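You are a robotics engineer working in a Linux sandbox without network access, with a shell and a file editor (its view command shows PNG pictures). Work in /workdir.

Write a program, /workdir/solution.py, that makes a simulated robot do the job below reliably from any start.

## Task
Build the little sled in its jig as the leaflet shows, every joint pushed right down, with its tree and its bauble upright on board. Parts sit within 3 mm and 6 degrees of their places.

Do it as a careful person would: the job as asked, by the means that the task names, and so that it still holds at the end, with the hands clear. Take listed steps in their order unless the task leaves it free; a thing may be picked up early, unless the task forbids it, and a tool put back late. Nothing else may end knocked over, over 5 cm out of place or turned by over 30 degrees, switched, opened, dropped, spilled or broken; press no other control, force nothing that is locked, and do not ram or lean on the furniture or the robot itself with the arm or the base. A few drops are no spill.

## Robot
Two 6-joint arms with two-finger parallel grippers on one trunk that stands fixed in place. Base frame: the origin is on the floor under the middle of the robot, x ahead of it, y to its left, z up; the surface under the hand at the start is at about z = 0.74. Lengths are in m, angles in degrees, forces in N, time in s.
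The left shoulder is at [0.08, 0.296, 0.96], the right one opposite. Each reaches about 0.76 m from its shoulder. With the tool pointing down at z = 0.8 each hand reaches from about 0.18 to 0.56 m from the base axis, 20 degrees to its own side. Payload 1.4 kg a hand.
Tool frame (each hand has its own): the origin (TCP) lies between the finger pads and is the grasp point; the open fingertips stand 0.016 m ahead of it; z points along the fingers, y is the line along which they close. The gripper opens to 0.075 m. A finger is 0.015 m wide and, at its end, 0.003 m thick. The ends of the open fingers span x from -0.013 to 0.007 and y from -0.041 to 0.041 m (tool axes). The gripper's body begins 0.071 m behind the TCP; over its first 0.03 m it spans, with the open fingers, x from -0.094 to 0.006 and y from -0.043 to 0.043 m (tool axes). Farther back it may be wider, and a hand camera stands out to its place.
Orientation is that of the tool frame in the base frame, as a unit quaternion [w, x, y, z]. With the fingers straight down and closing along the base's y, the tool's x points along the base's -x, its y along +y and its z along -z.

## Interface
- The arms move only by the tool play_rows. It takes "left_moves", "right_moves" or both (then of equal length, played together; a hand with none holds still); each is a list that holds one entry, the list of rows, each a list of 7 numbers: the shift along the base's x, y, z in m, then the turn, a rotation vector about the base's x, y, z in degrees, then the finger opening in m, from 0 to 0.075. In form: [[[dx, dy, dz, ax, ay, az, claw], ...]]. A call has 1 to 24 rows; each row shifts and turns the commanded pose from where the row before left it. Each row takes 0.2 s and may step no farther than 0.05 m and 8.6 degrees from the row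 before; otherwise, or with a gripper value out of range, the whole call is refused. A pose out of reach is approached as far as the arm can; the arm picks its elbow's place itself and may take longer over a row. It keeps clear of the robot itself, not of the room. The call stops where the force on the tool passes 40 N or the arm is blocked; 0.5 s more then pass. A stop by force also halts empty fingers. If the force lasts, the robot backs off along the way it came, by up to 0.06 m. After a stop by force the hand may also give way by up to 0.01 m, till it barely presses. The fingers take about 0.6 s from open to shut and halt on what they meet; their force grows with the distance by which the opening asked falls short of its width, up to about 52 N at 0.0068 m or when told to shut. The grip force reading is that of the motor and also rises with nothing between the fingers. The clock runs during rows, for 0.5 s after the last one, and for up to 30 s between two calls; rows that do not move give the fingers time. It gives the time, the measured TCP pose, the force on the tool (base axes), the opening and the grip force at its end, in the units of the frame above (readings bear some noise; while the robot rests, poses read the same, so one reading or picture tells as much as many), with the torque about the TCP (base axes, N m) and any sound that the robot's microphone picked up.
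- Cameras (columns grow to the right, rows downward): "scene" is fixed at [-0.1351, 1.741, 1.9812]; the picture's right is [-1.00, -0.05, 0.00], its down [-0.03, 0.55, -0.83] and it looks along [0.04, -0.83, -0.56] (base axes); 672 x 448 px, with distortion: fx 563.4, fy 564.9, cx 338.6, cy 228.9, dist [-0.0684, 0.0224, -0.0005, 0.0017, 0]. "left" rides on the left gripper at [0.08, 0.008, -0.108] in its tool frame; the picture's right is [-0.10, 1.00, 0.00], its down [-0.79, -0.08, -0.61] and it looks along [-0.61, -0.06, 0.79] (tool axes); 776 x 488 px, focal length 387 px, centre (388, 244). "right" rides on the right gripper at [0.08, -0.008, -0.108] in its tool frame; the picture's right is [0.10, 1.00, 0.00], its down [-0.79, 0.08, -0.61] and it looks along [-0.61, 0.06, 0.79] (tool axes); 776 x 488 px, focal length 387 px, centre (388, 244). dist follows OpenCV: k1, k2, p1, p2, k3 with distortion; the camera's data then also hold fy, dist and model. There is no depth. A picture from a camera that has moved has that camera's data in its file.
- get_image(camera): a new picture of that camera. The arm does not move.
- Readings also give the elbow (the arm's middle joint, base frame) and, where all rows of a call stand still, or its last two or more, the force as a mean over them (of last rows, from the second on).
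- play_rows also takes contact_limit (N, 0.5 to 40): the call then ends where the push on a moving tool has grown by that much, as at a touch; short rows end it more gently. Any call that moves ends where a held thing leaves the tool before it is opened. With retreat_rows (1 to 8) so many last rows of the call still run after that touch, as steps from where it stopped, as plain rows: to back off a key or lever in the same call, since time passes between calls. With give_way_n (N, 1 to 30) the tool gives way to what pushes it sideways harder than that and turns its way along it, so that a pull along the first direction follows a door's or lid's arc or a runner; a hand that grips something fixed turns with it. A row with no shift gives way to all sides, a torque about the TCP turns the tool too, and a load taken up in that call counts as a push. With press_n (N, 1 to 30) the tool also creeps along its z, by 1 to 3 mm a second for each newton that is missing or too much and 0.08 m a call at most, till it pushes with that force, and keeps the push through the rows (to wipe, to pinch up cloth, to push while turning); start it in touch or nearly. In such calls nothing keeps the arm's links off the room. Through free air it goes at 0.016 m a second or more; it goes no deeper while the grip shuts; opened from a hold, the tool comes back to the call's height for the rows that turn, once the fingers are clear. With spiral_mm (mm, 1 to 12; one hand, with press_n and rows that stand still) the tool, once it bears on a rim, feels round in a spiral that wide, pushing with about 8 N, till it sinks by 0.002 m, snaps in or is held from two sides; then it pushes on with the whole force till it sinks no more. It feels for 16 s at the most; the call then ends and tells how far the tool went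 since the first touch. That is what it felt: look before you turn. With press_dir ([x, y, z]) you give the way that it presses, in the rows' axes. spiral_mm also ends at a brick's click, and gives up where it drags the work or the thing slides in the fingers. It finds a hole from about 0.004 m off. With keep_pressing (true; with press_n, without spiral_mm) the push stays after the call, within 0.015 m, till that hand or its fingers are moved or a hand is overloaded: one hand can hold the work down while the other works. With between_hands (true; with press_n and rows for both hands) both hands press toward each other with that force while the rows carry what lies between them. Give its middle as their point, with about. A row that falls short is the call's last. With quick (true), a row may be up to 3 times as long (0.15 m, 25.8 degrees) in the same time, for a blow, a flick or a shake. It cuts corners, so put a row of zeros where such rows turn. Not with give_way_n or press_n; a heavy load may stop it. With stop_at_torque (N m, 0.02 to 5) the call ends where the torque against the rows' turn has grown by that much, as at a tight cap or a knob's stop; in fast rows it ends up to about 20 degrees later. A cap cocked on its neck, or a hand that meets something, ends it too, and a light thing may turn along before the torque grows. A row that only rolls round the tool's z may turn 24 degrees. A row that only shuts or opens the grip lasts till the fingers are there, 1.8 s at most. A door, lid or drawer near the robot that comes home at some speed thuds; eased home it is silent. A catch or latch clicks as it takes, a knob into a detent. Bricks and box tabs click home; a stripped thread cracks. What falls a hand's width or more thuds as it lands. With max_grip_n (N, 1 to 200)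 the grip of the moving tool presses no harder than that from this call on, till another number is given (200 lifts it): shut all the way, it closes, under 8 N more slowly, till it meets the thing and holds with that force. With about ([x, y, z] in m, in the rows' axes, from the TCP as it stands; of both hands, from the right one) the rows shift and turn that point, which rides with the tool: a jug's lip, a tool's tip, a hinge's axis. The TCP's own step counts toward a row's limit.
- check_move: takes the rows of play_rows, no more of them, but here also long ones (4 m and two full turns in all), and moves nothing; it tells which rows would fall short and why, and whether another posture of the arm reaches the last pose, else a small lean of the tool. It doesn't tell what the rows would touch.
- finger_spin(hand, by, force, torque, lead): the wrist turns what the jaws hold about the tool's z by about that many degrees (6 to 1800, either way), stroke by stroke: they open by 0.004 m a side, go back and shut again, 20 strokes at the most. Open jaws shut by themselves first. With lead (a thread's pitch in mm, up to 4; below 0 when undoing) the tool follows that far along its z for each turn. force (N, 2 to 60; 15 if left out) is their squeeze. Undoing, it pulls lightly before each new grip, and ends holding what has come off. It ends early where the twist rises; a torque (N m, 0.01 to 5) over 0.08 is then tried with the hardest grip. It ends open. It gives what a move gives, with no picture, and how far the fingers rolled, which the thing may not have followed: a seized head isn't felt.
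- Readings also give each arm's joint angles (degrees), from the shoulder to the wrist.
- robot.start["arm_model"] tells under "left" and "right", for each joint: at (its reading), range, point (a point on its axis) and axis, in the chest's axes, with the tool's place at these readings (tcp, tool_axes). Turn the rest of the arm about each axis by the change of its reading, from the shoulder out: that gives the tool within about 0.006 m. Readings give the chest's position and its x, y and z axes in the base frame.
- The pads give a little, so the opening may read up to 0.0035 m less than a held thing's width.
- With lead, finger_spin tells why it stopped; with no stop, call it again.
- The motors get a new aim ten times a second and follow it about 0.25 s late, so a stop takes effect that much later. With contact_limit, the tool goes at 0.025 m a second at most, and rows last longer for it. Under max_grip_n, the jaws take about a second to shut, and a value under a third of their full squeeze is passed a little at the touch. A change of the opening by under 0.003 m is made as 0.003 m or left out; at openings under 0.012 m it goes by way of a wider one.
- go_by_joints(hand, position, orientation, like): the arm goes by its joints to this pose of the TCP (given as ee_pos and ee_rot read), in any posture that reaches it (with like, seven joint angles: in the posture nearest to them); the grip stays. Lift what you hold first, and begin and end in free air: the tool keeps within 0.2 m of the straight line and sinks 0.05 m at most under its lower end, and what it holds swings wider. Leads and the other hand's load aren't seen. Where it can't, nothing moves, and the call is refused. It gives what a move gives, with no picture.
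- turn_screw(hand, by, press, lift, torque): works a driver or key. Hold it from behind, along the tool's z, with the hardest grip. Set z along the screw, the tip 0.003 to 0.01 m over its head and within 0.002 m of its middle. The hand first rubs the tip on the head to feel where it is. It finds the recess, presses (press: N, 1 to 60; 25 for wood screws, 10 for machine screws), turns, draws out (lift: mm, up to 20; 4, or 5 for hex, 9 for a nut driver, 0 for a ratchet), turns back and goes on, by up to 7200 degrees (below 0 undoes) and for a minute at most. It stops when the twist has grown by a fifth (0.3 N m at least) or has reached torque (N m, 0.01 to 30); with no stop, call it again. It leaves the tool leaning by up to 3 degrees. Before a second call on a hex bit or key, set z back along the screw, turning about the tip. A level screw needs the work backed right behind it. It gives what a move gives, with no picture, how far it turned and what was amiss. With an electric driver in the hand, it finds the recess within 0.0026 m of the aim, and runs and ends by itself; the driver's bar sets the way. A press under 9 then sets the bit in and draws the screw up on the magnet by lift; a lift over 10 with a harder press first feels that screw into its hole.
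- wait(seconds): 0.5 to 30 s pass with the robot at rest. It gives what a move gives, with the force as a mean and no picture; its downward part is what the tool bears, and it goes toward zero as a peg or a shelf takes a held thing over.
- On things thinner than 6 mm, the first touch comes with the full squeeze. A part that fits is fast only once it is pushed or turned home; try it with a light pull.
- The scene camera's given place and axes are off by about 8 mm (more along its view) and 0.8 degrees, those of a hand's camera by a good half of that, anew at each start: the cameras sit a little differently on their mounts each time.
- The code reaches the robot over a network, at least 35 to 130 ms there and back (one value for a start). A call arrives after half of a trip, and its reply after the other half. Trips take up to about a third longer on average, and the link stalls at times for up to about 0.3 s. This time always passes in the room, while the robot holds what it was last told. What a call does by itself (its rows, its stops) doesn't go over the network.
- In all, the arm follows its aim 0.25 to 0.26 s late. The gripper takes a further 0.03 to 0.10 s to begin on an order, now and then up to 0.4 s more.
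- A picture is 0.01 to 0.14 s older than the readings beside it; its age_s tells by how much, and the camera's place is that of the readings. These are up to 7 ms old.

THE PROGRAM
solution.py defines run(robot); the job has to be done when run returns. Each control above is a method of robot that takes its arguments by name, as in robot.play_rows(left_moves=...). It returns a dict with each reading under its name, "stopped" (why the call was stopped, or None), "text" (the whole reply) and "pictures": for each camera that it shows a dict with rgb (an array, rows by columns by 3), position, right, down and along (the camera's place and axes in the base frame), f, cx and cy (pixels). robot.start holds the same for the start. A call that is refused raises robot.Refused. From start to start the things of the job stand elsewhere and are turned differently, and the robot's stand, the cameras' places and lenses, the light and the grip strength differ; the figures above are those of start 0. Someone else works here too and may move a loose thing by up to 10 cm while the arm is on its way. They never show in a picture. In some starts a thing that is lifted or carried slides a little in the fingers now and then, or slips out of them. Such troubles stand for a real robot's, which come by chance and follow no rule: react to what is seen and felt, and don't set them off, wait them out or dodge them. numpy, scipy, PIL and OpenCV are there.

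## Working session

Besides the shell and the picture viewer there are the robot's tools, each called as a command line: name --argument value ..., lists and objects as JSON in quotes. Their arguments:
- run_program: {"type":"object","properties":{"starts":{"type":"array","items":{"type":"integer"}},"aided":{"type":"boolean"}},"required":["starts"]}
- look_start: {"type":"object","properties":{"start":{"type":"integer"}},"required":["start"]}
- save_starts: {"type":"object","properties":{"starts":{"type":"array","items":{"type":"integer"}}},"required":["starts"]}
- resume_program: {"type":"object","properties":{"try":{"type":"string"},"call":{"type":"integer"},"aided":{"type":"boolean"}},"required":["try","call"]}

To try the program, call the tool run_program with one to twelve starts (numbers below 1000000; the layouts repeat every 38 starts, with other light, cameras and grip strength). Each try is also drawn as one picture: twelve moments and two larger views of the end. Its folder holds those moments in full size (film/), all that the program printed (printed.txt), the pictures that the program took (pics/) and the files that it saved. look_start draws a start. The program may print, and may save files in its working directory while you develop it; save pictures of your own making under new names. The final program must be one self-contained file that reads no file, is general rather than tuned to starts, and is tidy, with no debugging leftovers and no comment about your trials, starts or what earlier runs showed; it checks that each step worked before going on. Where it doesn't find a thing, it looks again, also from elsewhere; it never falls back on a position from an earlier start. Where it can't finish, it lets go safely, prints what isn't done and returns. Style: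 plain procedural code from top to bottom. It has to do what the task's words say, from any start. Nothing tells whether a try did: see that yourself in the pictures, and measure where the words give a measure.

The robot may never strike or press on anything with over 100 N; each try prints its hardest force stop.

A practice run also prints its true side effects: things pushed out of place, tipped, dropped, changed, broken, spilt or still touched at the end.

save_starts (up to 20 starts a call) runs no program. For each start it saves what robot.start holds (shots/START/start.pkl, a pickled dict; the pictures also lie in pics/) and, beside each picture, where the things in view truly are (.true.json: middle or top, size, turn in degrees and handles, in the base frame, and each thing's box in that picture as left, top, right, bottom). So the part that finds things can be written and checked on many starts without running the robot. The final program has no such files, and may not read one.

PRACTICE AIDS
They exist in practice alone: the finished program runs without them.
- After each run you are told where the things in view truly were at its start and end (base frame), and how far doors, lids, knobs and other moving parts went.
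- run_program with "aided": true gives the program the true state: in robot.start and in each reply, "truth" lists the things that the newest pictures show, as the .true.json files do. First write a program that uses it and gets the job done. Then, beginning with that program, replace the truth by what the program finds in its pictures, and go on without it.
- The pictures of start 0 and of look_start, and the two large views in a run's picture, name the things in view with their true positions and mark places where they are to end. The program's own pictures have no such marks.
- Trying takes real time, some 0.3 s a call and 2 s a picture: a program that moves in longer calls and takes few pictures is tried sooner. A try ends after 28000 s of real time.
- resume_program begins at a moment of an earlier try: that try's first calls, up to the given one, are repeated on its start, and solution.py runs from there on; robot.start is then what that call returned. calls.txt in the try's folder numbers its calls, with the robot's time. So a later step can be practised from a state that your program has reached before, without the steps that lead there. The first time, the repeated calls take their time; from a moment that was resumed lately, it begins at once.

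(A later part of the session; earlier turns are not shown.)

View /tmp/ends.jpg

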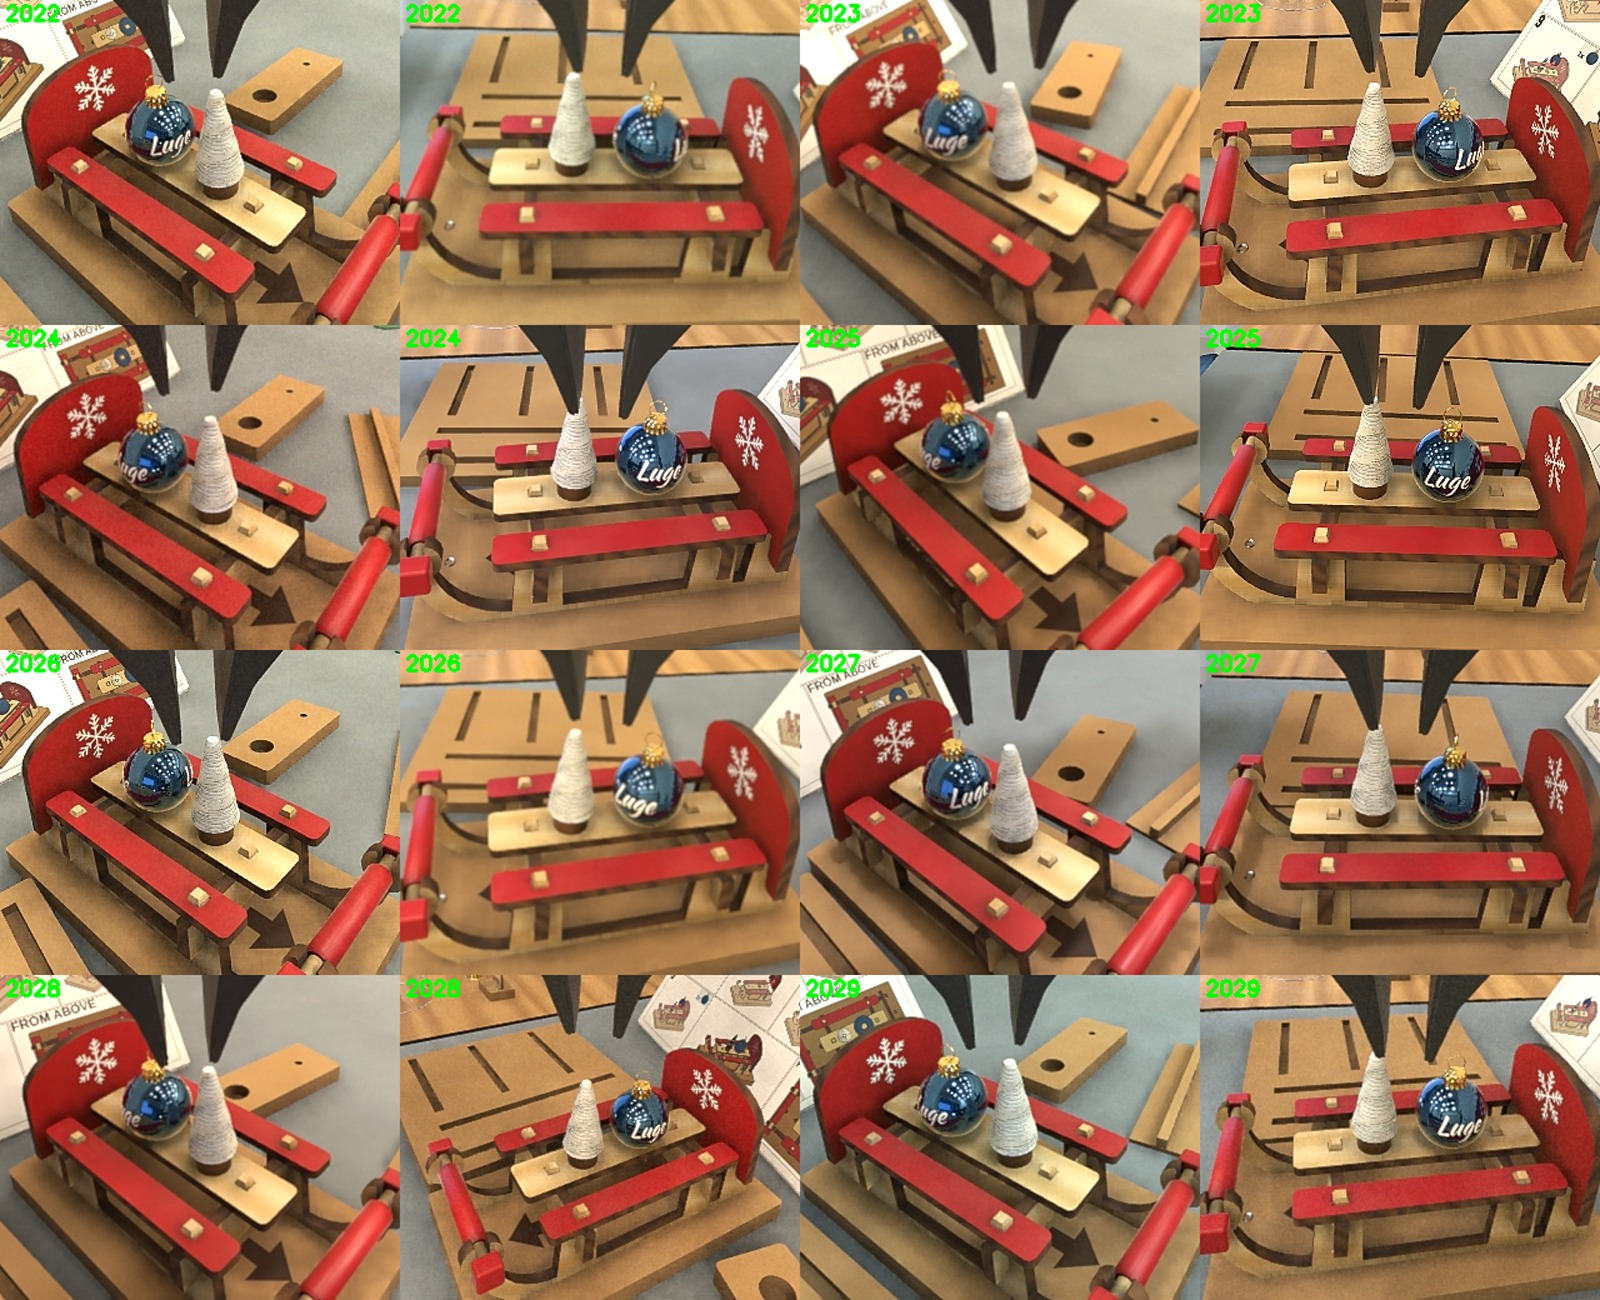

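```bash
cd /workdir && sed -n 700,1130p solution.py
```

```text
    """Puts a view where its arm's readings and bias say that it was taken."""
    arm, J = ARMS[view["hand"]], bias_rows(view["hand"], view["joints"])
    view["T"] = true_pose(view["hand"], view["joints"], arm["bias"])
    view["prior"] = view["covariance"] = J @ arm["covariance"] @ J.T
    return view


def look(hand):
    return expect(make_view(hand, STATE["robot"].get_image(camera=hand)["pictures"][hand]))


# ---------------------------------------------------------------- moving

TABLE, OPEN = 0.74, 0.075


def play(hand, aims, claw=None, rest=0, stride=0.045, swing=8.0, **options):
    """Takes the commanded pose (base frame) through the aims. Returns why it fell short, if it did."""
    arm, rows, last = ARMS[hand], [], ARMS[hand]["aim"]
    arm["claw"] = arm["claw"] if claw is None else float(np.clip(claw, 0, OPEN))
    for aim in aims:
        step, last = gap(last, aim), aim
        count = int(max(norm(step[:3]) / stride, norm(step[3:]) / swing)) + 1
        rows += [[*step / count, arm["claw"]]] * count
    rows = np.array(rows + [[0] * 6 + [arm["claw"]]] * rest)
    for some in np.split(rows, range(24, len(rows), 24)):
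        reply = STATE["robot"].play_rows(**{hand + "_moves": [some.tolist()]}, **options)
        short = re.search(r"out of reach.*row (\d+):.*short by ([\d.]+) m", reply["text"])
        if short:
            some, arm["adrift"] = some[:int(short[1])], True
            some[-1] *= max(1 - float(short[2]) / max(norm(some[-1, :3]), 1e-6), 0)
        for row in some:
            arm["aim"] = pose(arm["aim"][:3, 3] + row[:3], turn(*row[3:6]) @ arm["aim"][:3, :3])
        if reply["stopped"]:
            arm["aim"], arm["adrift"] = read_pose(hand, reply), True
        take_readings(reply)
        if reply["stopped"] or short:
            return reply["stopped"] or "out of reach"
    return None


def glide(hand, T, **options):
    return play(hand, [reading_for(hand, T)], **options)


def resync(hand):
    """In free air the command leads each joint by no more than its friction."""
    arm = ARMS[hand]
    q = joints_for(hand, arm["read"])[0]
    arm.update(aim=joint_frames(hand, q + (joints_for(hand, arm["aim"])[0] - q).clip(-SLACK, SLACK))[-1], adrift=False)


def swing_through(hand, postures):
    """Moves the joints evenly from posture to posture, pausing at each."""
    start, aims = joints_for(hand, ARMS[hand]["aim"])[0], []
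    for end in postures:
        steps = np.linspace(start, end, int(abs(end - start).max() / 5) + 2)
        aims += [joint_frames(hand, q)[-1] for q in (*steps[1:], end)]
        start = end
    stopped = play(hand, aims)
    if not stopped:
        resync(hand)
    return stopped


def nudge(hand, T):
    """Moves the command by what the grip still lacks of T, without letting it run far ahead of a hand that is
    held up. The shoulder moves in jerks, so it is left alone where the other joints can make up for it."""
    arm = ARMS[hand]
    frames, miss = joint_frames(hand, arm["joints"]), posture_for(hand, T) - arm["joints"]
    axes = np.einsum("ijk,ik->ij", frames[:6, :3, :3], JOINT_AXES)
    J = (np.c_[np.radians(np.cross(axes, frames[6, :3, 3] - frames[:6, :3, 3])), axes] / spread(0.3, 0.5, 0.8)).T
    step = np.linalg.lstsq(J * (1, 0, 1, 1, 1, 1), J @ miss, rcond=None)[0]
    step = miss if norm(J @ (step - miss)) > 1.2 else 0.85 * step
    lead = joints_for(hand, arm["aim"])[0] - arm["joints"]
    lead *= min(0.014 / max(norm(gap(frames[-1], arm["aim"])[:3]), 1e-6), 1)
    return play(hand, [joint_frames(hand, arm["joints"] + lead + step)[-1]], rest=1, stride=0.015)


def wander(hand, T):
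    """By how much the grip's height strays from move to move at T: the straighter the arm, the more."""
    return MM / np.sin(np.radians(np.clip(rough_joints(hand, T)[0][2] + 76, 18, 90)))


def miss_of(hand, T):
    """How far the grip is from T; its height and its turn count less."""
    return norm(gap(ARMS[hand]["T"], T) * (1, 1, 0.6 * MM / wander(hand, T), 0.5 * MM, 0.5 * MM, 0.5 * MM))


def settle(hand, T, within=0.8 * MM, floor=-np.inf):
    """Glides to T and works off what the joints' friction leaves, more easily content with each try.
    It gives up once the grip has dipped under the floor's height."""
    for i in range(7):
        if miss_of(hand, T) < within * (1 + 0.2 * i) or i and ARMS[hand]["T"][2, 3] < floor:
            break
        chance = 2 * (wander(hand, T) - MM)
        stopped = nudge(hand, shifted(T, 0.6 * UP * np.clip(ARMS[hand]["T"][2, 3] - T[2, 3], -chance, chance)))
        if stopped:
            return stopped
    return None


def loaded_aim(hand, T, force, point):
    """The command under which the arm, held at T, bears on a point with a force (both in the world frame)."""
    bias, q = ARMS[hand]["bias"], posture_for(hand, T)
    frames = STATE["base"] @ pose(bias[SHIFT]) @ joint_frames(hand, q + joint_errors(hand, q, bias))[:6]
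    torque = (np.cross(point - frames[:, :3, 3], force) * np.einsum("ijk,ik->ij", frames[:, :3, :3], JOINT_AXES)).sum(1)
    return joint_frames(hand, q + np.degrees(torque / STIFFNESS) * (1 + FLEX))[-1]


def relax(hand):
    """Takes the load off an arm that bears on something."""
    arm = ARMS[hand]
    play(hand, [arm["read"]], stride=0.012, rest=3)
    for _ in range(4):
        if arm["adrift"] and norm(arm["force"]) > 6:
            eased = loaded_aim(hand, arm["T"], 0.7 * arm["force"], arm["T"][:3, 3])
            play(hand, [eased @ inv(arm["read"]) @ arm["aim"]], stride=0.012, rest=3)


# ---------------------------------------------------------------- keeping clear

TRUNK = np.array([[(-0.3, -0.42, 0), (0.172, 0.42, 0.858)], [(-0.3, -0.08, 0), (0, 0.08, 2)]])
ARM_GAP, PATH_GAP = 0.065, 0.025


def moved_balls(T, balls):
    """Balls (centre, radius) carried by one pose or by a stack of poses."""
    centres = balls[:, :3] @ np.swapaxes(T[..., :3, :3], -1, -2) + T[..., None, :3, 3]
    return np.concatenate([centres, np.broadcast_to(balls[:, 3:], (*centres.shape[:-1], 1))], -1)


def shape_balls(shape, T):
    balls = np.c_[shape["point"][::5], np.full(len(shape["point"][::5]), MM)]
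    return moved_balls(T, np.r_[balls, [[0, 0, 0, shape["ball"]]]] if "ball" in shape else balls)


def hand_balls(hand):
    """The gripper with what it holds, in the grip's frame."""
    arm = ARMS[hand]
    balls, held = gripper_balls(max(arm["width"], arm["claw"])), THINGS.get(arm["holds"])
    return np.r_[balls, shape_balls(held["shape"], held["in_hand"])] if held else balls


def link_balls(hand, q):
    """The shoulder's foot and the upper arm (9 balls), then the forearm."""
    frames = joint_frames(hand, q)
    shoulder, elbow, wrist = frames[1:4, :3, 3]
    centres = np.r_[np.linspace(shoulder - (0.01, 0, 0.1), shoulder, 3), np.linspace(shoulder, elbow, 6),
                    np.linspace(apply(frames[2], (0, 0, 0.06)), wrist, 6)]
    return moved_balls(STATE["base"], np.c_[centres, np.full(15, 0.045)])


def arm_balls(hand, q=None):
    q = ARMS[hand]["joints"] if q is None else q
    return np.r_[link_balls(hand, q), moved_balls(true_pose(hand, q, ARMS[hand]["bias"]), hand_balls(hand))]


def ball_gap(first, second):
    return (cdist(first[:, :3], second[:, :3]) - first[:, 3:] - second[:, 3]).min()


def clearance(balls, names=None, table=True):
    """Least distance of each set of balls from the table, the trunk and the things that stand about."""
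    P = balls[..., :3].reshape(-1, 3)
    in_base = apply(inv(STATE["base"]), P)
    distance = np.min([P[:, 2] + (not table), *[norm(in_base - in_base.clip(*box)) for box in TRUNK]], 0)
    for name in THINGS if names is None else names:
        if not THINGS[name]["hand"]:
            distance = np.minimum(distance, distance_to(THINGS[name]["shape"], THINGS[name]["T"], P, 0.075))
    return (distance.reshape(balls.shape[:-1]) - balls[..., 3]).min(-1)


def path_is_clear(hand, postures, others, caution):
    """Whether an even swing through the postures keeps off the room, the arm itself and the given balls.
    Where it passes close to something, it is looked at in finer steps."""
    knots = np.r_[0, np.cumsum(abs(np.diff(postures, axis=0)).max(1) + 1e-6)]
    samples, carried, bias = np.r_[np.arange(0, knots[-1], 2.5), knots], hand_balls(hand), ARMS[hand]["bias"]
    for _ in range(2):
        samples = np.unique(samples)
        steps = np.array([np.interp(samples, knots, angles) for angles in np.transpose(postures)]).T
        links = np.array([link_balls(hand, q) for q in steps])
        hands = moved_balls(np.array([true_pose(hand, q, bias) for q in steps]), carried)
        room = clearance(np.concatenate([links[:, 9:], hands], 1))
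        way = np.r_[0, np.cumsum(norm(np.diff(hands[:, 0, :3], axis=0)))]
        need = np.minimum(room[0] + 0.15 * way, room[-1] + 0.15 * (way[-1] - way)).clip(0, PATH_GAP) * caution - 2 * MM
        if (room < np.minimum(need, room[0] - 2 * MM + 0.05 * way)).any():
            return False
        close = np.minimum(room[:-1], room[1:]) < 0.018
        samples = np.r_[samples, np.linspace(samples[:-1], samples[1:], 7)[1:-1, close].ravel()]
    for limit, gaps in ((0.005, [ball_gap(a[:9], b[::3]) for a, b in zip(links, hands)]),
                        (ARM_GAP, [ball_gap(np.r_[a, b[::3]], others) for a, b in zip(links, hands)])):
        if min(gaps) < min(limit, gaps[0] - MM, max(gaps[-1] - MM, limit - 0.01)):
            return False
    return True


def raised(hand, T, lift):
    """The posture for T lifted by so much. Where that is out of reach, the hand falls short or the wrist gives way."""
    q = posture_for(hand, shifted(T, UP * lift))
    q += max(LIMITS[2, 0] + 5 - q[2], 0) * np.array([0, -0.49, 1, -0.51, 0, 0])
    return q.clip(LIMITS[:, 0] + 2, LIMITS[:, 1] - 2)


def route(hand, T, others):
    """Postures that take the hand to T without touching anything, or None."""
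    arm, dice = ARMS[hand], np.random.default_rng(0)
    start, end = arm["joints"], posture_for(hand, T)
    if ball_gap(arm_balls(hand, end), others) < ARM_GAP - 0.012:
        return None
    ways = [[]]
    for height in (0.12, 0.17, 0.22, 0.28):
        ways.append([raised(hand, pose_, height - pose_[2, 3]) for pose_ in (arm["T"], T) if pose_[2, 3] < height])
    for _ in range(25):
        way = ways[dice.integers(2, 5)]
        via = (start + end) / 2 + dice.normal(0, 12, 6) + (0, -25, 10, 0, 0, 0)
        ways.append(way[:1] + [via.clip(LIMITS[:, 0] + 5, LIMITS[:, 1] - 5)] + way[1:])
    for caution, some in ((1, ways[:5]), (0.7, ways), (0.35, ways[:12])):
        for way in some:
            if path_is_clear(hand, [start, *way, end], others, caution):
                return [*way, end]
    return None


def parking_pose(hand):
    side = 1 if hand == "left" else -1
    return STATE["base"] @ pose((0.3, 0.42 * side, 1.0), turn(z=25 * side) @ turn(y=-10) @ DOWNWARD)


def draw_back(hand):
    """Moves a hand that has come too near the other arm straight away from it, if there is room."""
    mine, others = arm_balls(hand), arm_balls(other_than(hand))
    nearness = np.exp(-(cdist(mine[:, :3], others[:, :3]) - mine[:, 3:] - others[:, 3]) / 0.015)
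    way = unit(nearness.sum(1) @ mine[:, :3] - nearness.sum(0) @ others[:, :3])
    T = shifted(ARMS[hand]["T"], 0.04 * unit(np.r_[way[:2], max(way[2], 0)]))
    if clearance(moved_balls(T, hand_balls(hand))) > 0.005:
        glide(hand, T)


def travel(hand, T, may_park=True):
    """Brings the hand to T through free air; the other hand makes room if need be."""
    arm, other = ARMS[hand], other_than(hand)
    for _ in range(3):
        if arm["adrift"]:
            resync(hand)
        way = route(hand, T, arm_balls(other))
        stopped = swing_through(hand, way) if way else "no way"
        if not stopped or arm["holds"] and not holding(hand):
            return not stopped
        if arm["adrift"]:
            resync(hand)
            draw_back(hand)
        if may_park:
            may_park = False
            travel(other, parking_pose(other), False)
        elif not way:
            break
    return False


# ---------------------------------------------------------------- places to look from

DOWNWARD = np.diag([-1.0, 1, -1])


def viewpoint(hand, target, bearing, dip, distance):
    """The grip's pose from which its camera has the target in the free half of its picture."""
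    sight = turn(z=bearing) @ turn(y=dip)[:, 0]
    R = turn(z=bearing) @ turn(y=dip - 71.4) @ DOWNWARD
    return pose(target - sight * distance - R @ ARMS[hand]["camera"][:3, 3], R)


def viewpoints(hand, target, bearing, dip, others):
    """Clear poses that show the target, nearest first to the wanted bearing and dip."""
    distances = {0.28: 0.83, 0.33: 0, 0.39: 1, 0.46: 2.17, 0.53: 7}
    wishes = [(abs(turned) / 25 + tilted / 12 + distances[away], bearing + turned, dip + tilted, away)
              for turned, tilted, away in product(range(-90, 91, 15), (0, 10, 20, 30), distances)]
    poses = np.array([viewpoint(hand, target, *wish[1:]) for wish in sorted(wishes)])
    postures, margins = rough_joints(hand, poses)
    for T, q in zip(poses[margins > 4], postures[margins > 4]):
        balls = arm_balls(hand, q)
        if clearance(balls[9:]) > PATH_GAP and ball_gap(balls, others) > ARM_GAP + 0.01 \
                and ball_gap(balls[:9], balls[15:]) > 0.01:
            yield T


# ---------------------------------------------------------------- choosing grasps
# A pinch is a point of a part, the axis along which the fingers close on it, the width there and a cost.

X, Y = np.eye(3)[:2]
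PINCHES = {
    "runner": [((POST, 0, 34), Y, 8, 0), ((-POST, 0, 34), Y, 8, 2), ((-POST, 0, 43), X, 26, 3),
               ((BACK_POST - 18.5, 0, 43), X, 62.2, 4)],
    "bearer": [((0, 0, 15), X, 8, 0), ((0, 0, 27), Y, 8, 2)],
    "wide slat": [((0, 0, 3), Y, 32, 0)],
    "narrow slat": [((0, 0, 3), Y, 20, 0)],
    "backrest": [((0, 0, 64), X, 8, 0), ((0, 35, 55), X, 8, 2), ((0, -35, 55), X, 8, 2)],
    "tow bar": [((0, 0, 0), turn(y=a) @ X, 13.2, 0) for a in (0, -15, 15)],
    "tree": [((0, 0, 28), Y, 28, 0)],
    "bauble": [((0, 0, 0), Y, 45, 0)],
}
# These hold well enough to carry a part, but not to push it home.
WEAK_PINCHES = {
    "bearer": [((0, y, 15), X, 8, 2) for y in (-24, 24)] + [((0, y, 11), UP, 22, 2) for y in (-21, 21)]
    + [((x, y, 30), Y, 8, 3 + abs(y) / 20) for x in (-3, 3) for y in (-PEG, 0, PEG)],
    "wide slat": [((x, 0, 3), Y, 32, 2) for x in (-30, 30)],
    "narrow slat": [((x, 0, 3), Y, 20, 2) for x in (-30, 30)],
    "tow bar": [((0, y, 0), turn(y=a) @ X, 13.2, 1 + abs(y) / 24)
                for y in (-24, 0, 24) for a in (0, -18, 18, -33, 33, 45)]
    + [((0, y, 8), Y, 12, 4) for y in (-52, 52)] + [((0, y, 0), X, 15.8, 3) for y in (-52, 52)],
    "bauble": [((0, 0, 0), turn(x=a) @ Y, 45, 2) for a in (30, 60)],
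}
# How far (mm) the fingertips may reach beyond a pinch, and at what cost.
BITES = ((10, 0), (6, 0.4), (2, 1.2), (0, 3))
FLIP = turn(z=180)
SPINS = [turn(z=a) for a in range(0, 360, 10)]
SYMMETRIES = {
    "runner": [turn()], "backrest": [turn()], "bearer": [turn(), FLIP], "tree": SPINS, "bauble": SPINS,
    "wide slat": [turn(), turn(x=180)], "narrow slat": [turn(), FLIP, turn(x=180), turn(y=180)],
    "tow bar": [turn(y=a) @ R for a in (0, 90, 180, 270) for R in (turn(), FLIP)],
}
# How a part can rest on the table: the height of its origin, its turn and the cost of leaving it so.
RESTS = {
    "runner": [(4, turn(x=90), 0), (4, turn(x=-90), 0), (0, turn(), 3)],
    "bearer": [(0, turn(), 0), (4, turn(y=90), 1), (4, turn(y=-90), 1)],
    "wide slat": [(0, turn(), 0)], "narrow slat": [(0, turn(), 0)], "tow bar": [(7.9, turn(), 0)],
    "backrest": [(4, turn(y=90), 0), (4, turn(y=-90), 0), (0, turn(), 4)],
    "tree": [(18.1, turn(y=101.5), 0), (0, turn(), 12)],
    "bauble": [(BALL, turn(), 12)],
}
CLAW_ROOM, HOVER, MOVE_COST = 0.012, 0.045, 8


def batches(poses):
    return np.array_split(poses, len(poses) // 600 + 1)


def fits_around(kind, grasps, width):
    """At which of the grasps only the fingers' pads touch the part."""
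    balls = moved_balls(grasps, gripper_balls(width + 2 * MM))
    distance = distance_to(SHAPES[kind], np.eye(4), balls[..., :3].reshape(-1, 3), 0.04)
    return (distance.reshape(balls.shape[:2]) > balls[..., 3]).all(1)


def grasps_of(kind):
    """All grasps of a kind of part: the grip's poses in the part's frame, the widths, the costs, and which are weak."""
    if "grasps" not in SHAPES[kind]:
        poses, facts = [], []
        for weak, pinches in enumerate((PINCHES[kind], WEAK_PINCHES.get(kind, ()))):
            choices = product(pinches, range(0, 360, 5), (1, -1), BITES)
            for (point, axis, width, cost), angle, side, (beyond, shallow) in choices:
                ahead = turn(*axis * angle) @ np.cross(axis, X if axis[1] else Y)
                R = np.c_[np.cross(side * axis, ahead), side * axis, ahead]
                poses.append(pose(np.array(point) * MM + ahead * (beyond - 16) * MM, R))
                facts.append((width * MM, cost + shallow, weak))
        poses, facts, fits = np.array(poses), np.array(facts), np.zeros(len(poses), bool)
        for width in set(facts[:, 0]):
            k = facts[:, 0] == width
            fits[k] = np.concatenate([fits_around(kind, some, width) for some in batches(poses[k])])
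        SHAPES[kind]["grasps"] = poses[fits], *facts[fits].T
    return SHAPES[kind]["grasps"]


def twins(kind, T):
    """The poses in which a part looks just as it does at T."""
    middle = pose(UP * 3 * MM * ("slat" in kind))
    if SYMMETRIES[kind] is SPINS and abs(T[2, 2]) < 0.97:
        T = T @ pose(R=turn(z=heading(T[2, :2])))
    return np.array([T @ middle @ pose(R=R) @ inv(middle) for R in SYMMETRIES[kind]])


def nearest_twin(kind, T, other):
    poses = twins(kind, T)
    return poses[np.argmax(np.einsum("nij,ij->n", poses[:, :3, :3], other[:3, :3]))]


def way_out(G):
    """The direction in which open fingers leave a grasp: upward, square to their closing axis."""
    return unit(UP - G[..., :3, 1] * G[..., 2:3, 1])


def finger_room(grips, width, obstacles):
    """How much room fingers, shut to a width and opened, have at each of the grips and on their way out of it.
    Where they close along a slope, the lower one may scoop along the table."""
    shut, opened = (moved_balls(grips, gripper_balls(claw)) for claw in (width, min(width + CLAW_ROOM, OPEN)))
    room, out = (shut[..., 2] - shut[..., 3]).min(-1) + MM, np.c_[way_out(grips), np.zeros(len(grips))]
    for balls, lift in ((opened, 0), (opened, 0.012), (opened, 0.028), (shut, 0)) if obstacles else ():
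        left = room > MM
        room[left] = np.minimum(room[left], clearance(balls[left] + out[left, None] * lift, obstacles, False))
    return room


def posture_costs(hand, grips):
    """The cost of working at each of the grips: it grows near the joints' limits and with the arm's stretch."""
    q, margin = rough_joints(hand, grips)
    margin = np.minimum(margin, rough_joints(hand, grips + pose(UP * 0.025) - pose())[1])
    return np.where(margin > 2.5, 8 / margin.clip(1) + ((-36 - q[:, 2]).clip(0) / 10) ** 2, np.inf)


def grasp_costs(kind, choices, obstacles):
    """For each hand and grasp of a part at any of the choices (pose, cost): the cost, infinite where it
    won't do, and the part's pose."""
    grasps, widths = grasps_of(kind)[:2]
    places = np.concatenate([twins(kind, T) for T, _ in choices])
    G = places[:, None] @ grasps
    slope = np.degrees(np.arcsin(abs(G[..., 2, 1]).clip(0, 1)))
    lean = np.degrees(np.arccos((-G[..., 2, 2]).clip(-1, 1)))
    costs = np.full((2, *lean.shape), np.inf)
    k = (slope < (50 if kind == "tow bar" else 20)) & (lean < 85)
    for h, hand in enumerate(HANDS):
        costs[h][k] = posture_costs(hand, G[k]) + (lean[k] / 32) ** 2 + (slope[k] / 15) ** 2
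    for width in set(widths):
        k = np.isfinite(costs).any(0) & (widths == width)
        room = np.concatenate([finger_room(some, width, obstacles) for some in batches(G[k])])
        costs[:, k] += np.where(room > MM, 2 * MM / room.clip(MM), np.inf)
    costs += np.repeat([cost for _, cost in choices], len(SYMMETRIES[kind]))[:, None]
    return costs.min(1).ravel(), places[costs.argmin(1).ravel()]


def tipped(name):
    """A part's pose and, for a standing plate, those to which leaning fingers may tip it as they shut, with costs."""
    kind, T = THINGS[name]["kind"], THINGS[name]["T"]
    standing = kind in ("bearer", "backrest") and T[2, 2] >= 0.95 and T[2, 3] <= 0.01
    most = 0 if not standing else 10 if T[2, 3] > 2 * MM else 15
    return [(T @ pose(R=turn(y=a)), 0.35 * abs(a)) for a in range(-most, most + 1, 5)]


def resting_places(name):
    """Poses in which the part could be left to take a new grasp, with costs: on free stretches of the table,
    and for the bauble, which would roll there, in its rack."""
    kind, others = THINGS[name]["kind"], [n for n in THINGS if n != name]
```

```bash
cd /workdir && sed -n 1130,1560p solution.py
```

```text
    kind, others = THINGS[name]["kind"], [n for n in THINGS if n != name]
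    spots = free_spots(others, norm(np.subtract(*bounds_of(SHAPES[kind]))) / 2 + 0.025)
    rests = [(pose((*spot[:2], height * MM), turn(z=yaw) @ R) @ pose(-middle_of(kind) * (R.T @ UP == 0)), cost)
             for spot in spots for height, R, cost in RESTS[kind]
             for yaw in range(0, 360, 360 if kind == "bauble" else 20)]
    outlines = np.array([apply(T, SHAPES[kind]["point"][::12]) * (1, 1, 0) for T, _ in rests])
    rooms = table_room(outlines.reshape(-1, 3), others).reshape(len(rests), -1).min(1) if rests else ()
    rests = [(T, cost + 0.02 / room) for (T, cost), room in zip(rests, rooms) if room > 0.015]
    if kind == "bauble" and "ornament rack" in THINGS:
        rests += [(pose(seats_of(kind)[0, :3, 3], turn(z=yaw) @ turn(y=tilt)), 0)
                  for tilt in (0, 20, 40, 60, 80) for yaw in range(0, 360, 20 if tilt else 360)]
    return rests


def middle_of(kind):
    return np.mean(bounds_of(SHAPES[kind]), 0)


def grasp_cost(name, without=None):
    """The cost of the easiest grasp of a part as it lies."""
    kind, others = THINGS[name]["kind"], [n for n in THINGS if n not in (name, without)]
    return (grasp_costs(kind, tipped(name), others)[0] + np.tile(grasps_of(kind)[2], 2)).min()


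def cheapest_way(start, table, stay, end, base):
    """The cheapest way over one or two rests, from the costs of each grasp at the start, at each rest and at the end.
    Returns its cost and the numbers of its rests."""
    onward = (table + end).min(1) + stay
    last = np.argsort(onward)[:30]
    links = [(table + (table[r] + base)).min(1) + onward[r] + stay for r in last]
    totals = (table + (start + base)).min(1) + np.array([onward, *links])
    i, first = np.unravel_index(totals.argmin(), totals.shape)
    return totals[i, first], [first, last[i - 1]] if i else [first]


def plan_move(name, goals, dislike, final=None):
    """The next move toward one of the goals (pose, cost): hand, grasp, the part's pose before and after, and
    whether that is the goal. Unless final says which, the part is first set down elsewhere if that serves better."""
    kind, others = THINGS[name]["kind"], [n for n in THINGS if n != name]
    grasps, widths, base, weak = grasps_of(kind)
    base = np.tile(base, 2) + dislike
    (start, start_place), (end, end_place) = (grasp_costs(kind, choices, others) for choices in (tipped(name), goals))
    end += base + 30 * np.tile(weak, 2)
    best = int(np.argmin(start + end))
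    total, place, direct = np.inf if final is False else (start + end)[best], end_place[best], True
    rests = resting_places(name) if total > start.min() + end.min() + MOVE_COST + 2 and not final else []
    table, checked = np.array([grasp_costs(kind, [(T, 0)], ())[0] for T, _ in rests]), {}
    for _ in range(40 if rests else 0):
        cost, way = cheapest_way(start, table, np.array([cost for _, cost in rests]) + MOVE_COST, end, base)
        if cost < total and way[0] in checked and way[-1] in checked:
            best = int(np.argmin(start + base + table[way[0]]))
            total, place, direct = cost, checked[way[0]][best], False
        if cost >= total:
            break
        for r in set(way) - set(checked):
            table[r], checked[r] = grasp_costs(kind, [(rests[r][0], 0)], others)
    if not np.isfinite(total):
        return None
    g, origin = best % len(grasps), nearest_twin(kind, THINGS[name]["T"], start_place[best])
    return {"hand": HANDS[best // len(grasps)], "grasp": grasps[g], "width": widths[g], "from": origin,
            "lean": inv(origin) @ start_place[best], "to": place, "final": direct, "cost": total}


# ---------------------------------------------------------------- finding things
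# Many poses of a shape are scored against the colours and the edges of several views at once; the
# best ones are fitted and then judged by how well their edges and colours match.

WOODEN, REDDISH, BLUISH, WHITE, GOLDEN, BARE = range(6)
COLOUR_OF = np.array([WOODEN, WOODEN, WOODEN, WOODEN, REDDISH, WHITE, GOLDEN, BARE, WHITE])
HOLDERS = {"jig": 16, "rack": 11, "slat rest": 13, "ornament rack": 16}
GOOD = {"leaflet": 0.45, "rack": 0.5, "slat rest": 0.45, "bauble": 0.4, "tree": 0.47, "bearer": 0.7,
        "tow bar": 0.55, "backrest": 0.55}
SEATS = {
    "runner": [("rack", at(2.4, -40, 4)), ("rack", at(2.4, -85, 4))],
    "bearer": [("rack", at(-15, 42, 4)), ("rack", at(-85, 42, 4))],
    "backrest": [("rack", at(65, 42, 4))],
    "slat rest": [("wide slat", at(0, 0, -13))],
    "narrow slat": [("wide slat", at(0, -60)), ("wide slat", at(0, 60))],
    "tree": [("ornament rack", at(0, -40, 6))],
    "bauble": [("ornament rack", at(0, 38, 35)), ("wide slat", at(BAUBLE_HOLE, 0, 26))],
}
FAIR, CAP_REACH = 0.72, np.arange(23, 28) * MM


def ramp(x, low, high):
    return np.clip((x - low) / (high - low), 0, 1)


def sample(view, points):
    """Rows and columns of points (camera frame) in a picture, and which of them are in sight."""
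    uv = pixels(view, points).clip(-1, 2000) + 0.5
    rows, columns = view["free"].shape
    v, u = uv[..., 1].astype(int).clip(0, rows - 1), uv[..., 0].astype(int).clip(0, columns - 1)
    return v, u, (points[..., 2] > 0.05) & (uv > 0).all(-1) & (uv < (columns, rows)).all(-1) & view["free"][v, u]


def table_grid(step, low=(0.2, -0.75), high=(0.8, 0.55)):
    """Points of the table's plane, in the world frame."""
    x, y = np.meshgrid(*[np.arange(a, b, step) for a, b in zip(low, high)])
    return apply(STATE["base"], np.c_[x.ravel(), y.ravel(), np.full(x.size, TABLE)]) * (1, 1, 0)


def study(view):
    """Adds to a view how much each pixel has of each colour, and its distance from edges of each direction."""
    if "colours" in view:
        return view
    logs, arm = np.log(cv2.GaussianBlur(view["rgb"], (0, 0), 0.8) + np.float32(8)), ARMS[view["hand"]]
    v, u, seen = sample(view, apply(inv(camera_of(view)), table_grid(0.005, (0.25, -0.4), (0.65, 0.45))))
    grey = logs[v[seen], u[seen]]
    grey = grey[(abs(grey[:, 0] - grey[:, 2] + 0.1) < 0.3) & (abs(grey[:, 0] - grey[:, 1]) < 0.2) & (grey[:, 1] > 4)]
    if len(grey) > 200 or "grey" not in arm:
        arm["grey"] = np.median(grey, 0) if len(grey) else np.full(3, 4.8)
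    r, g, b = np.moveaxis(logs - arm["grey"], -1, 0)
    red, dull = ramp(r - g, 0.55, 0.8), 1 - ramp(np.maximum(abs(r - b), abs(r - g) * 2), 0.12, 0.25)
    weight = (dull * (abs(g) < 0.3)).astype(np.float32)
    light = g - cv2.blur(g.astype(np.float32) * weight, (91, 91)) / (cv2.blur(weight, (91, 91)) + 0.02)
    view["colours"] = (255 * np.array([
        ramp(r - b, 0.15, 0.35) * ramp(g - b, 0.03, 0.15) * (1 - red), red, ramp(b - r, 0.1, 0.35),
        ramp(2 * light + r - g, 0.08, 0.3) * (1 - ramp(abs(r - b), 0.3, 0.45)),
        ramp(2 * g - b - r, 0.14, 0.24) * ramp(g - b, 0.28, 0.4) * ramp(r - g, 0.05, 0.1),
        dull * ramp(light, -0.5, -0.3) * (1 - ramp(light, 0.15, 0.3))])).astype(np.uint8)
    if "leaflet" in THINGS:
        outline = apply(inv(camera_of(view)) @ THINGS["leaflet"]["T"], SHAPES["leaflet"]["point"] * 1.04 - X * 6 * MM)
        outline = pixels(view, outline[outline[:, 2] > 0.03]).astype(np.int32)
        if len(outline) > 2:
            cv2.fillConvexPoly(view["colours"][WHITE], cv2.convexHull(outline), 50)
    dx, dy = (cv2.Sobel(view["smooth"] * 400, cv2.CV_32F, *order) for order in ((1, 0), (0, 1)))
    channel = np.argmax(dx ** 2 + dy ** 2, -1)[..., None]
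    dx, dy = (np.take_along_axis(d, channel, -1)[..., 0] for d in (dx, dy))
    edge = (cv2.Canny(dx.astype(np.int16), dy.astype(np.int16), 25, 55, L2gradient=True) > 0) & view["free"]
    direction = np.arctan2(dx, -dy) / np.pi * 8
    masks = [(~(edge & (abs((direction - k + 4) % 8 - 4) < 0.85))).astype(np.uint8) for k in range(8)]
    view["edges"] = np.array([cv2.distanceTransform(mask, cv2.DIST_L2, 3).clip(0, 60) * 4 for mask in masks], np.uint8)
    return view


def colour_spots(shape, count):
    """Points just inside a shape, with their colours."""
    points, colours = shape["point"] - (shape["a"] + shape["b"]) * 1.8 * MM, COLOUR_OF[shape["finish"][:, 0]]
    if PAPER in shape["finish"]:
        low = shape["point"][:, 2] < 0.04
        outside = (shape["point"] + shape["b"] * 8 * MM)[low] - X * 6 * MM
        points = np.r_[(shape["point"] - shape["b"] * 4 * MM)[low], outside]
        colours = np.repeat([WHITE, BARE], low.sum())
    if "ball" in shape:
        points = unit(np.random.default_rng(0).normal(size=(count, 3))) * shape["ball"] * 0.95
        colours = np.full(count, BLUISH)
    k = np.linspace(0, len(points) - 1, count).astype(int)
    return points[k], colours[k]


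def carried(T, vectors, shift=1):
    return vectors.astype(np.float32) @ np.swapaxes(T[:, :3, :3], 1, 2) + T[:, None, :3, 3] * shift


def colour_score(shape, poses, views, count):
    points, colours = colour_spots(shape, count)
    total, seen_total = np.zeros(len(poses)), 0.4 * count
    for view in views:
        v, u, seen = sample(view, carried((inv(camera_of(view)) @ poses).astype(np.float32), points))
        total, seen_total = total + (view["colours"][colours, v, u] * seen).sum(1) / 255, seen_total + seen.sum(1)
    return total / seen_total


def edge_score(shape, poses, views, count, slack):
    k = np.linspace(0, len(shape["point"]) - 1, count).astype(int)
    total, seen_total = np.zeros(len(poses)), 0.25 * count
    for view in views:
        T = (inv(camera_of(view)) @ poses).astype(np.float32)
        if "ball" in shape:
            P, along, _ = ball_outline(shape["ball"], T[:, :3, 3], count)
            v, u, seen = sample(view, P)
        else:
            P, along = carried(T, shape["point"][k]), carried(T, shape["along"][k], 0)
            sees_a, sees_b = ((carried(T, shape[face][k], 0) * P).sum(-1) < 0 for face in "ab")
            v, u, seen = sample(view, P)
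            seen &= np.where(shape["kind"][k] == SMOOTH, sees_a ^ sees_b, sees_a | sees_b)
        d = along[..., :2] - P[..., :2] * along[..., 2:] / P[..., 2:].clip(0.01)
        direction = np.round(np.arctan2(d[..., 1], d[..., 0]) / np.pi * 8).astype(int) % 8
        miss = view["edges"][direction, v, u] / (4 * (0.7 + slack * view["f"] / P[..., 2].clip(0.05)))
        total, seen_total = total + (np.exp(-0.5 * miss ** 2) * seen).sum(1), seen_total + seen.sum(1)
    return total / seen_total


def score(shape, poses, views, count, slack):
    views = [view for view in views if sample(view, apply(inv(camera_of(view)) @ poses[0], shape["point"]))[2].any()
             or sample(view, apply(inv(camera_of(view)), poses[:, :3, 3]))[2].any()]
    parts = [colour_score(shape, some, views, count // 2).clip(0, 0.6) *
             (0.2 + edge_score(shape, some, views, count, slack))
             for some in np.array_split(poses, len(poses) // 4000 + 1)]
    return np.concatenate(parts)


def best_views(views, point, count):
    """The views that show most of the surroundings of a point, from nearest."""
    around = point + np.array(list(product((-0.04, 0, 0.04), (-0.04, 0, 0.04), (0, 0.02))))
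    local = [apply(inv(camera_of(view)), around) for view in views]
    worth = [sample(view, P)[2].mean() / max(norm(P).mean(), 0.25) for view, P in zip(views, local)]
    return [views[i] for i in np.argsort(worth)[::-1][:count] if worth[i] > 0]


def bare_share(views, points):
    """How much like bare table each point looks, in the view where it does most."""
    best = np.zeros(len(points))
    for view in views:
        v, u, seen = sample(view, apply(inv(camera_of(view)), points))
        best = np.maximum(best, cv2.blur(study(view)["colours"][BARE], (5, 5))[v, u] * seen / 255)
    return best


def mean_share(views, masks, points):
    """How much each point has of a colour on the whole, by that colour's mask in each view."""
    total, seen_total = 0, 0.3
    for view, mask in zip(views, masks):
        v, u, seen = sample(view, apply(inv(camera_of(view)), points))
        total, seen_total = total + mask[v, u] / 255 * seen, seen_total + seen
    return total / seen_total


def table_spots(views, step, reach):
    """The points of the table within reach of a stretch that is seen bare, and not behind the leaflet."""
    coarse, spots = table_grid(0.01), table_grid(step)
    if "leaflet" in THINGS:
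        behind = lambda P: (apply(inv(THINGS["leaflet"]["T"]), P) * (-1, 1, 0)).T
        coarse, spots = (P[(behind(P)[0] > 0) | (abs(behind(P)[1]) > 0.21)] for P in (coarse, spots))
    bare = coarse[bare_share(views, coarse) > 0.8]
    bare = bare[cKDTree(bare).query_ball_point(bare, 0.021, return_length=True) >= 8]
    return spots[cKDTree(bare).query(spots)[0] < reach]


def support_under(points):
    height = np.zeros(len(points))
    for name, top in HOLDERS.items():
        if name in THINGS:
            local, (low, high) = apply(inv(THINGS[name]["T"]), points), bounds_of(SHAPES[name])
            height[((local > low) & (local < high))[:, :2].all(1)] = top * MM
    return height


def rests_to_try(kind):
    if kind == "bauble":
        return [(BALL, turn()), (BALL + 12.5, turn())]
    if kind in ("wide slat", "narrow slat"):
        return [(0, turn()), (13, turn())]
    return [(height, R) for height, R, _ in RESTS.get(kind, [(0, turn(), 0)])][:2 if kind == "bearer" else None]


def poses_to_try(kind, views, spots, turn_step):
    """Resting poses over the spots at which the views show the thing's colour."""
    points, colours = colour_spots(SHAPES[kind], 200)
    k = norm(points - points.mean(0)).argmin()
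    anchor, poses = points[k] * (kind != "bauble"), []
    masks = [cv2.dilate(view["colours"][colours[k]], np.ones((9, 9))) for view in views]
    for height, R in rests_to_try(kind):
        places = spots + UP * (height * MM + (R @ anchor)[2])
        places = places[mean_share(views, masks, places) > 0.5]
        upright = SYMMETRIES.get(kind) is SPINS and R[2, 2] > 0.99
        half = kind in ("narrow slat", "tow bar", "bearer") and R[2, 2] > 0.99
        for yaw in np.arange(0, 180 if half else 360, 360 if upright else turn_step):
            T = np.tile(pose(R=turn(z=yaw) @ R), (len(places), 1, 1))
            T[:, :3, 3] = places - T[:, :3, :3] @ anchor
            poses.append(T)
    return np.concatenate(poses)


def jittered(T, middle, sd, dice, count=250):
    moves = np.tile(np.eye(4), (count, 1, 1))
    steps = dice.normal(size=(count, 6)) * sd * (np.arange(count) > 0)[:, None]
    moves[:, :3, :3] = Rotation.from_rotvec(steps[:, 3:], degrees=True).as_matrix()
    centre = apply(T, middle)
    moves[:, :3, 3] = steps[:, :3] + centre - moves[:, :3, :3] @ centre
    return moves @ T


def alike(kind, A, B, within):
    """Whether two poses of a shape put it in much the same place."""
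    points = SHAPES[kind]["point"][::7]
    return cdist(apply(A, points), apply(B, points)).min(1).max() < within + 3 * MM


def overlapping(kind, poses, count, depth):
    """At which of the poses a thing of this kind would stick in something else."""
    inner = carried(poses, colour_spots(SHAPES[kind], count)[0])
    inside = np.zeros(inner.shape[:2], bool)
    for thing in THINGS.values():
        if not thing["hand"]:
            distance = distance_to(thing["shape"], thing["T"], inner.reshape(-1, 3), 0.005)
            inside |= distance.reshape(inside.shape) < -depth
    return inside.mean(1) > 0.12


def best_poses(kind, poses, views, slack, count, freedom):
    """The best few distinct poses, each polished by trying its neighbours."""
    shape, dice, found = SHAPES[kind], np.random.default_rng(0), []
    if len(poses) > 3000:
        poses = poses[np.argsort(-score(shape, poses, views, 24, slack * 1.3))[:6000]]
    if len(poses) > 10:
        poses = poses[~overlapping(kind, poses, 16, 0)][:3000]
    for T in poses[np.argsort(-score(shape, poses, views, 120, slack))[:150]] if len(poses) else ():
        if len(found) < count and not any(alike(kind, T, other, 2 * slack) for other in found):
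            found.append(T)
    for i, T in enumerate(found):
        near = best_views(views, apply(T, middle_of(kind)), 5)
        for share in (1, 0.6, 0.3, 0.15) if near else ():
            tries = jittered(found[i], middle_of(kind) * (kind != "bauble"), freedom * share, dice)
            found[i] = tries[score(shape, tries, near, 120, slack * share).argmax()]
    return found


def find_cap(views, doubt):
    """Turns the bauble so that its cap lies where the views show gold; it may be off by so many degrees."""
    thing, T, ways = THINGS["bauble"], place_of("bauble"), unit(np.random.default_rng(0).normal(size=(100000, 3)))
    (axis, centre), ways = T[:3, 2:].T, ways[ways[:, 2] > -0.6]
    angles, sd, thing["sd"] = np.degrees(np.arccos((ways @ axis).clip(-1, 1))), thing["sd"], FIXED
    total = -0.5 * (angles / doubt) ** 2
    for view in views:
        view = {**study(view), "prior": np.diag(spread(1.5, 0) ** 2)}
        fit([view], ["bauble"] * (view["hand"] != thing["hand"]))
        ball, P = (apply(inv(camera_of(view)), points) for points in (centre, centre + ways * CAP_REACH[:, None, None]))
        scale = view["f"] * MM / max(ball[2], 0.1)
        brush = cv2.getStructuringElement(cv2.MORPH_ELLIPSE, (2 * int(3 * scale) + 1,) * 2)
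        gold = cv2.morphologyEx(view["colours"][GOLDEN], cv2.MORPH_CLOSE, brush) / np.float32(255)
        v, u, seen = sample(view, P)
        seen &= (((P - ball) * P).sum(-1) < 0) | (norm(np.cross(ball, unit(P))) > BALL * MM)
        likely = 100 * (cv2.GaussianBlur(gold, (0, 0), 5 * scale)[v, u] - 0.1) * seen
        total += (likely - (np.arange(-2, 3)[:, None] * 0.9) ** 2 / 2).max(0)
    best = total.argmax()
    T = pose(centre, turn(*unit(np.cross(axis, ways[best])) * angles[best]) @ T[:3, :3])
    thing.update({"in_hand": inv(ARMS[thing["hand"]]["T"]) @ T} if thing["hand"] else {"T": T}, sd=sd)


def judge(name, kind, T, views, sd, stages=NEAR):
    """Fits one guess and says how good it is, from 0 to 1; the views stay as they were."""
    near = [dict(view) for view in best_views(views, apply(T, middle_of(kind)), 4)]
    add_thing(name, kind, T, sd)
    share, count = fit(near, [name], FINE if kind == "bauble" else stages)[name] if near else (0, 0)
    if kind == "bauble":
        find_cap(near, 90)
    thing = THINGS.pop(name)
    bad = overlapping(kind, thing["T"][None], 150, -0.5 * MM)[0]
    colour = colour_score(thing["shape"], thing["T"][None], near, 100)[0] if near else 0
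    return share * count / (count + 10) * ramp(colour, 0.1, 0.45) * (not bad), thing["T"]


def guess_among(name, kind, views, poses, slack=3 * MM, count=4, freedom=spread(3, 4, 0, 0), sd=spread(4, 4, 1, 1)):
    """The best guess at a thing near the given poses: its merit (over 1 if the pictures bear it out) and its pose."""
    upright = poses[:, 2, 2] > 0.9
    tries = [T for some in (poses[upright], poses[~upright])
             for T in best_poses(kind, some, views, slack, count, freedom)]
    quality, T = best_of(*[judge(name, kind, T, views, sd) for T in tries])
    return quality / GOOD.get(kind, 0.65), T


def best_of(*guesses):
    return max(guesses, key=lambda guess: guess[0], default=(0, None))


def enter(name, kind, guess, least=1.0):
    """Enters a thing if the guess at it has merit enough. Returns whether it has."""
    if guess[0] > least:
        add_thing(name, kind, guess[1], spread(4, 4, 1, 1))
    return guess[0] > least


# ---------------------------------------------------------------- taking stock

PARTS = {"runner": 2, "bearer": 2, "wide slat": 1, "narrow slat": 2, "backrest": 1, "tow bar": 1,
         "tree": 1, "bauble": 1}
FIXED = spread(0, 0)


def grip_by_jig(view):
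    """The grip's pose relative to the jig, from one view and an arm that is not calibrated yet; or None."""
    poses = poses_to_try("jig", [study(view)], table_grid(0.012), 6)
    guesses = [T @ flip for T in best_poses("jig", poses, [view], 7 * MM, 4, spread(8, 4, 12, 2))
               for flip in (at(), at(-6, yaw=180)) if (T @ flip)[0, 0] > 0]
    quality, T = best_of(*[judge("jig", "jig", T, [view], spread(30, 6), WIDE) for T in guesses])
    if quality < 0.8:
        return None
    add_thing("jig", "jig", T, FIXED)
    fit([view], ["jig"], WIDE)
    del THINGS["jig"]
    return inv(T) @ view["T"]


def calibrate(sightings):
    """Places the robot relative to the jig, and finds the arms' biases, from views with the grips' poses.
    A view that shows little of the jig, or disagrees with the others, counts for little."""
    size = PASSING.start
    weights = [inv(np.linalg.cholesky(4 * view["covariance"] + np.diag(spread(1.5, 0.4) ** 2)))
               for view, _ in sightings]

    def misses(x):
        STATE["base"] = inv(pose((x[0], x[1], TABLE), turn(z=x[2])))
        for i, hand in enumerate(HANDS):
            ARMS[hand]["bias"] = np.r_[x[3 + i * size:][:size], np.zeros(6)] * BIAS_SD
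        errors = [weight @ twist_of(inv(true_pose(view["hand"], view["joints"], ARMS[view["hand"]]["bias"])) @ T)
                  for weight, (view, T) in zip(weights, sightings)]
        return np.concatenate([x[3:], *[error / (1 + error @ error / 9) ** 0.35 for error in errors]])

    view, T = sightings[0]
    jig = inv(STATE["base"]) @ view["T"] @ inv(T)
    guess = np.r_[jig[:2, 3], heading(jig[:, 0]), np.zeros(2 * size)]
    misses(least_squares(misses, guess, x_scale="jac", max_nfev=15).x)
    add_thing("jig", "jig", at(), FIXED)


def learn_from(views, names):
    """Goes through the views in their order and learns the arms' biases anew from the named things."""
    for hand, arm in ARMS.items():
        arm["covariance"], last = np.diag(BIAS_SD ** 2), arm["joints"]
        mine = [view for view in views if view["hand"] == hand]
        for view in sorted(mine, key=lambda v: -len(edges_in_sight(v, "jig", {"jig": at()}, {})[0])):
            forget(hand, last, view["joints"])
            last, result = view["joints"], fit([expect(view)], names, WIDE)
            count = sum(n for _, n in result.values())
            if count > 80 and sum(share * n for share, n in result.values()) > 0.7 * count:
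                learn(view)
            else:
                expect(view)
        forget(hand, last, arm["joints"])
        arm["T"] = true_pose(hand, arm["joints"], arm["bias"])


def names_of(kind):
    return [kind if PARTS.get(kind, 1) == 1 else f"{kind} {i + 1}" for i in range(PARTS.get(kind, 1))]


def seats_of(kind):
    seats = [THINGS[holder]["T"] @ seat for holder, seat in SEATS.get(kind, ()) if holder in THINGS]
    return np.array(seats).reshape(-1, 4, 4)
```

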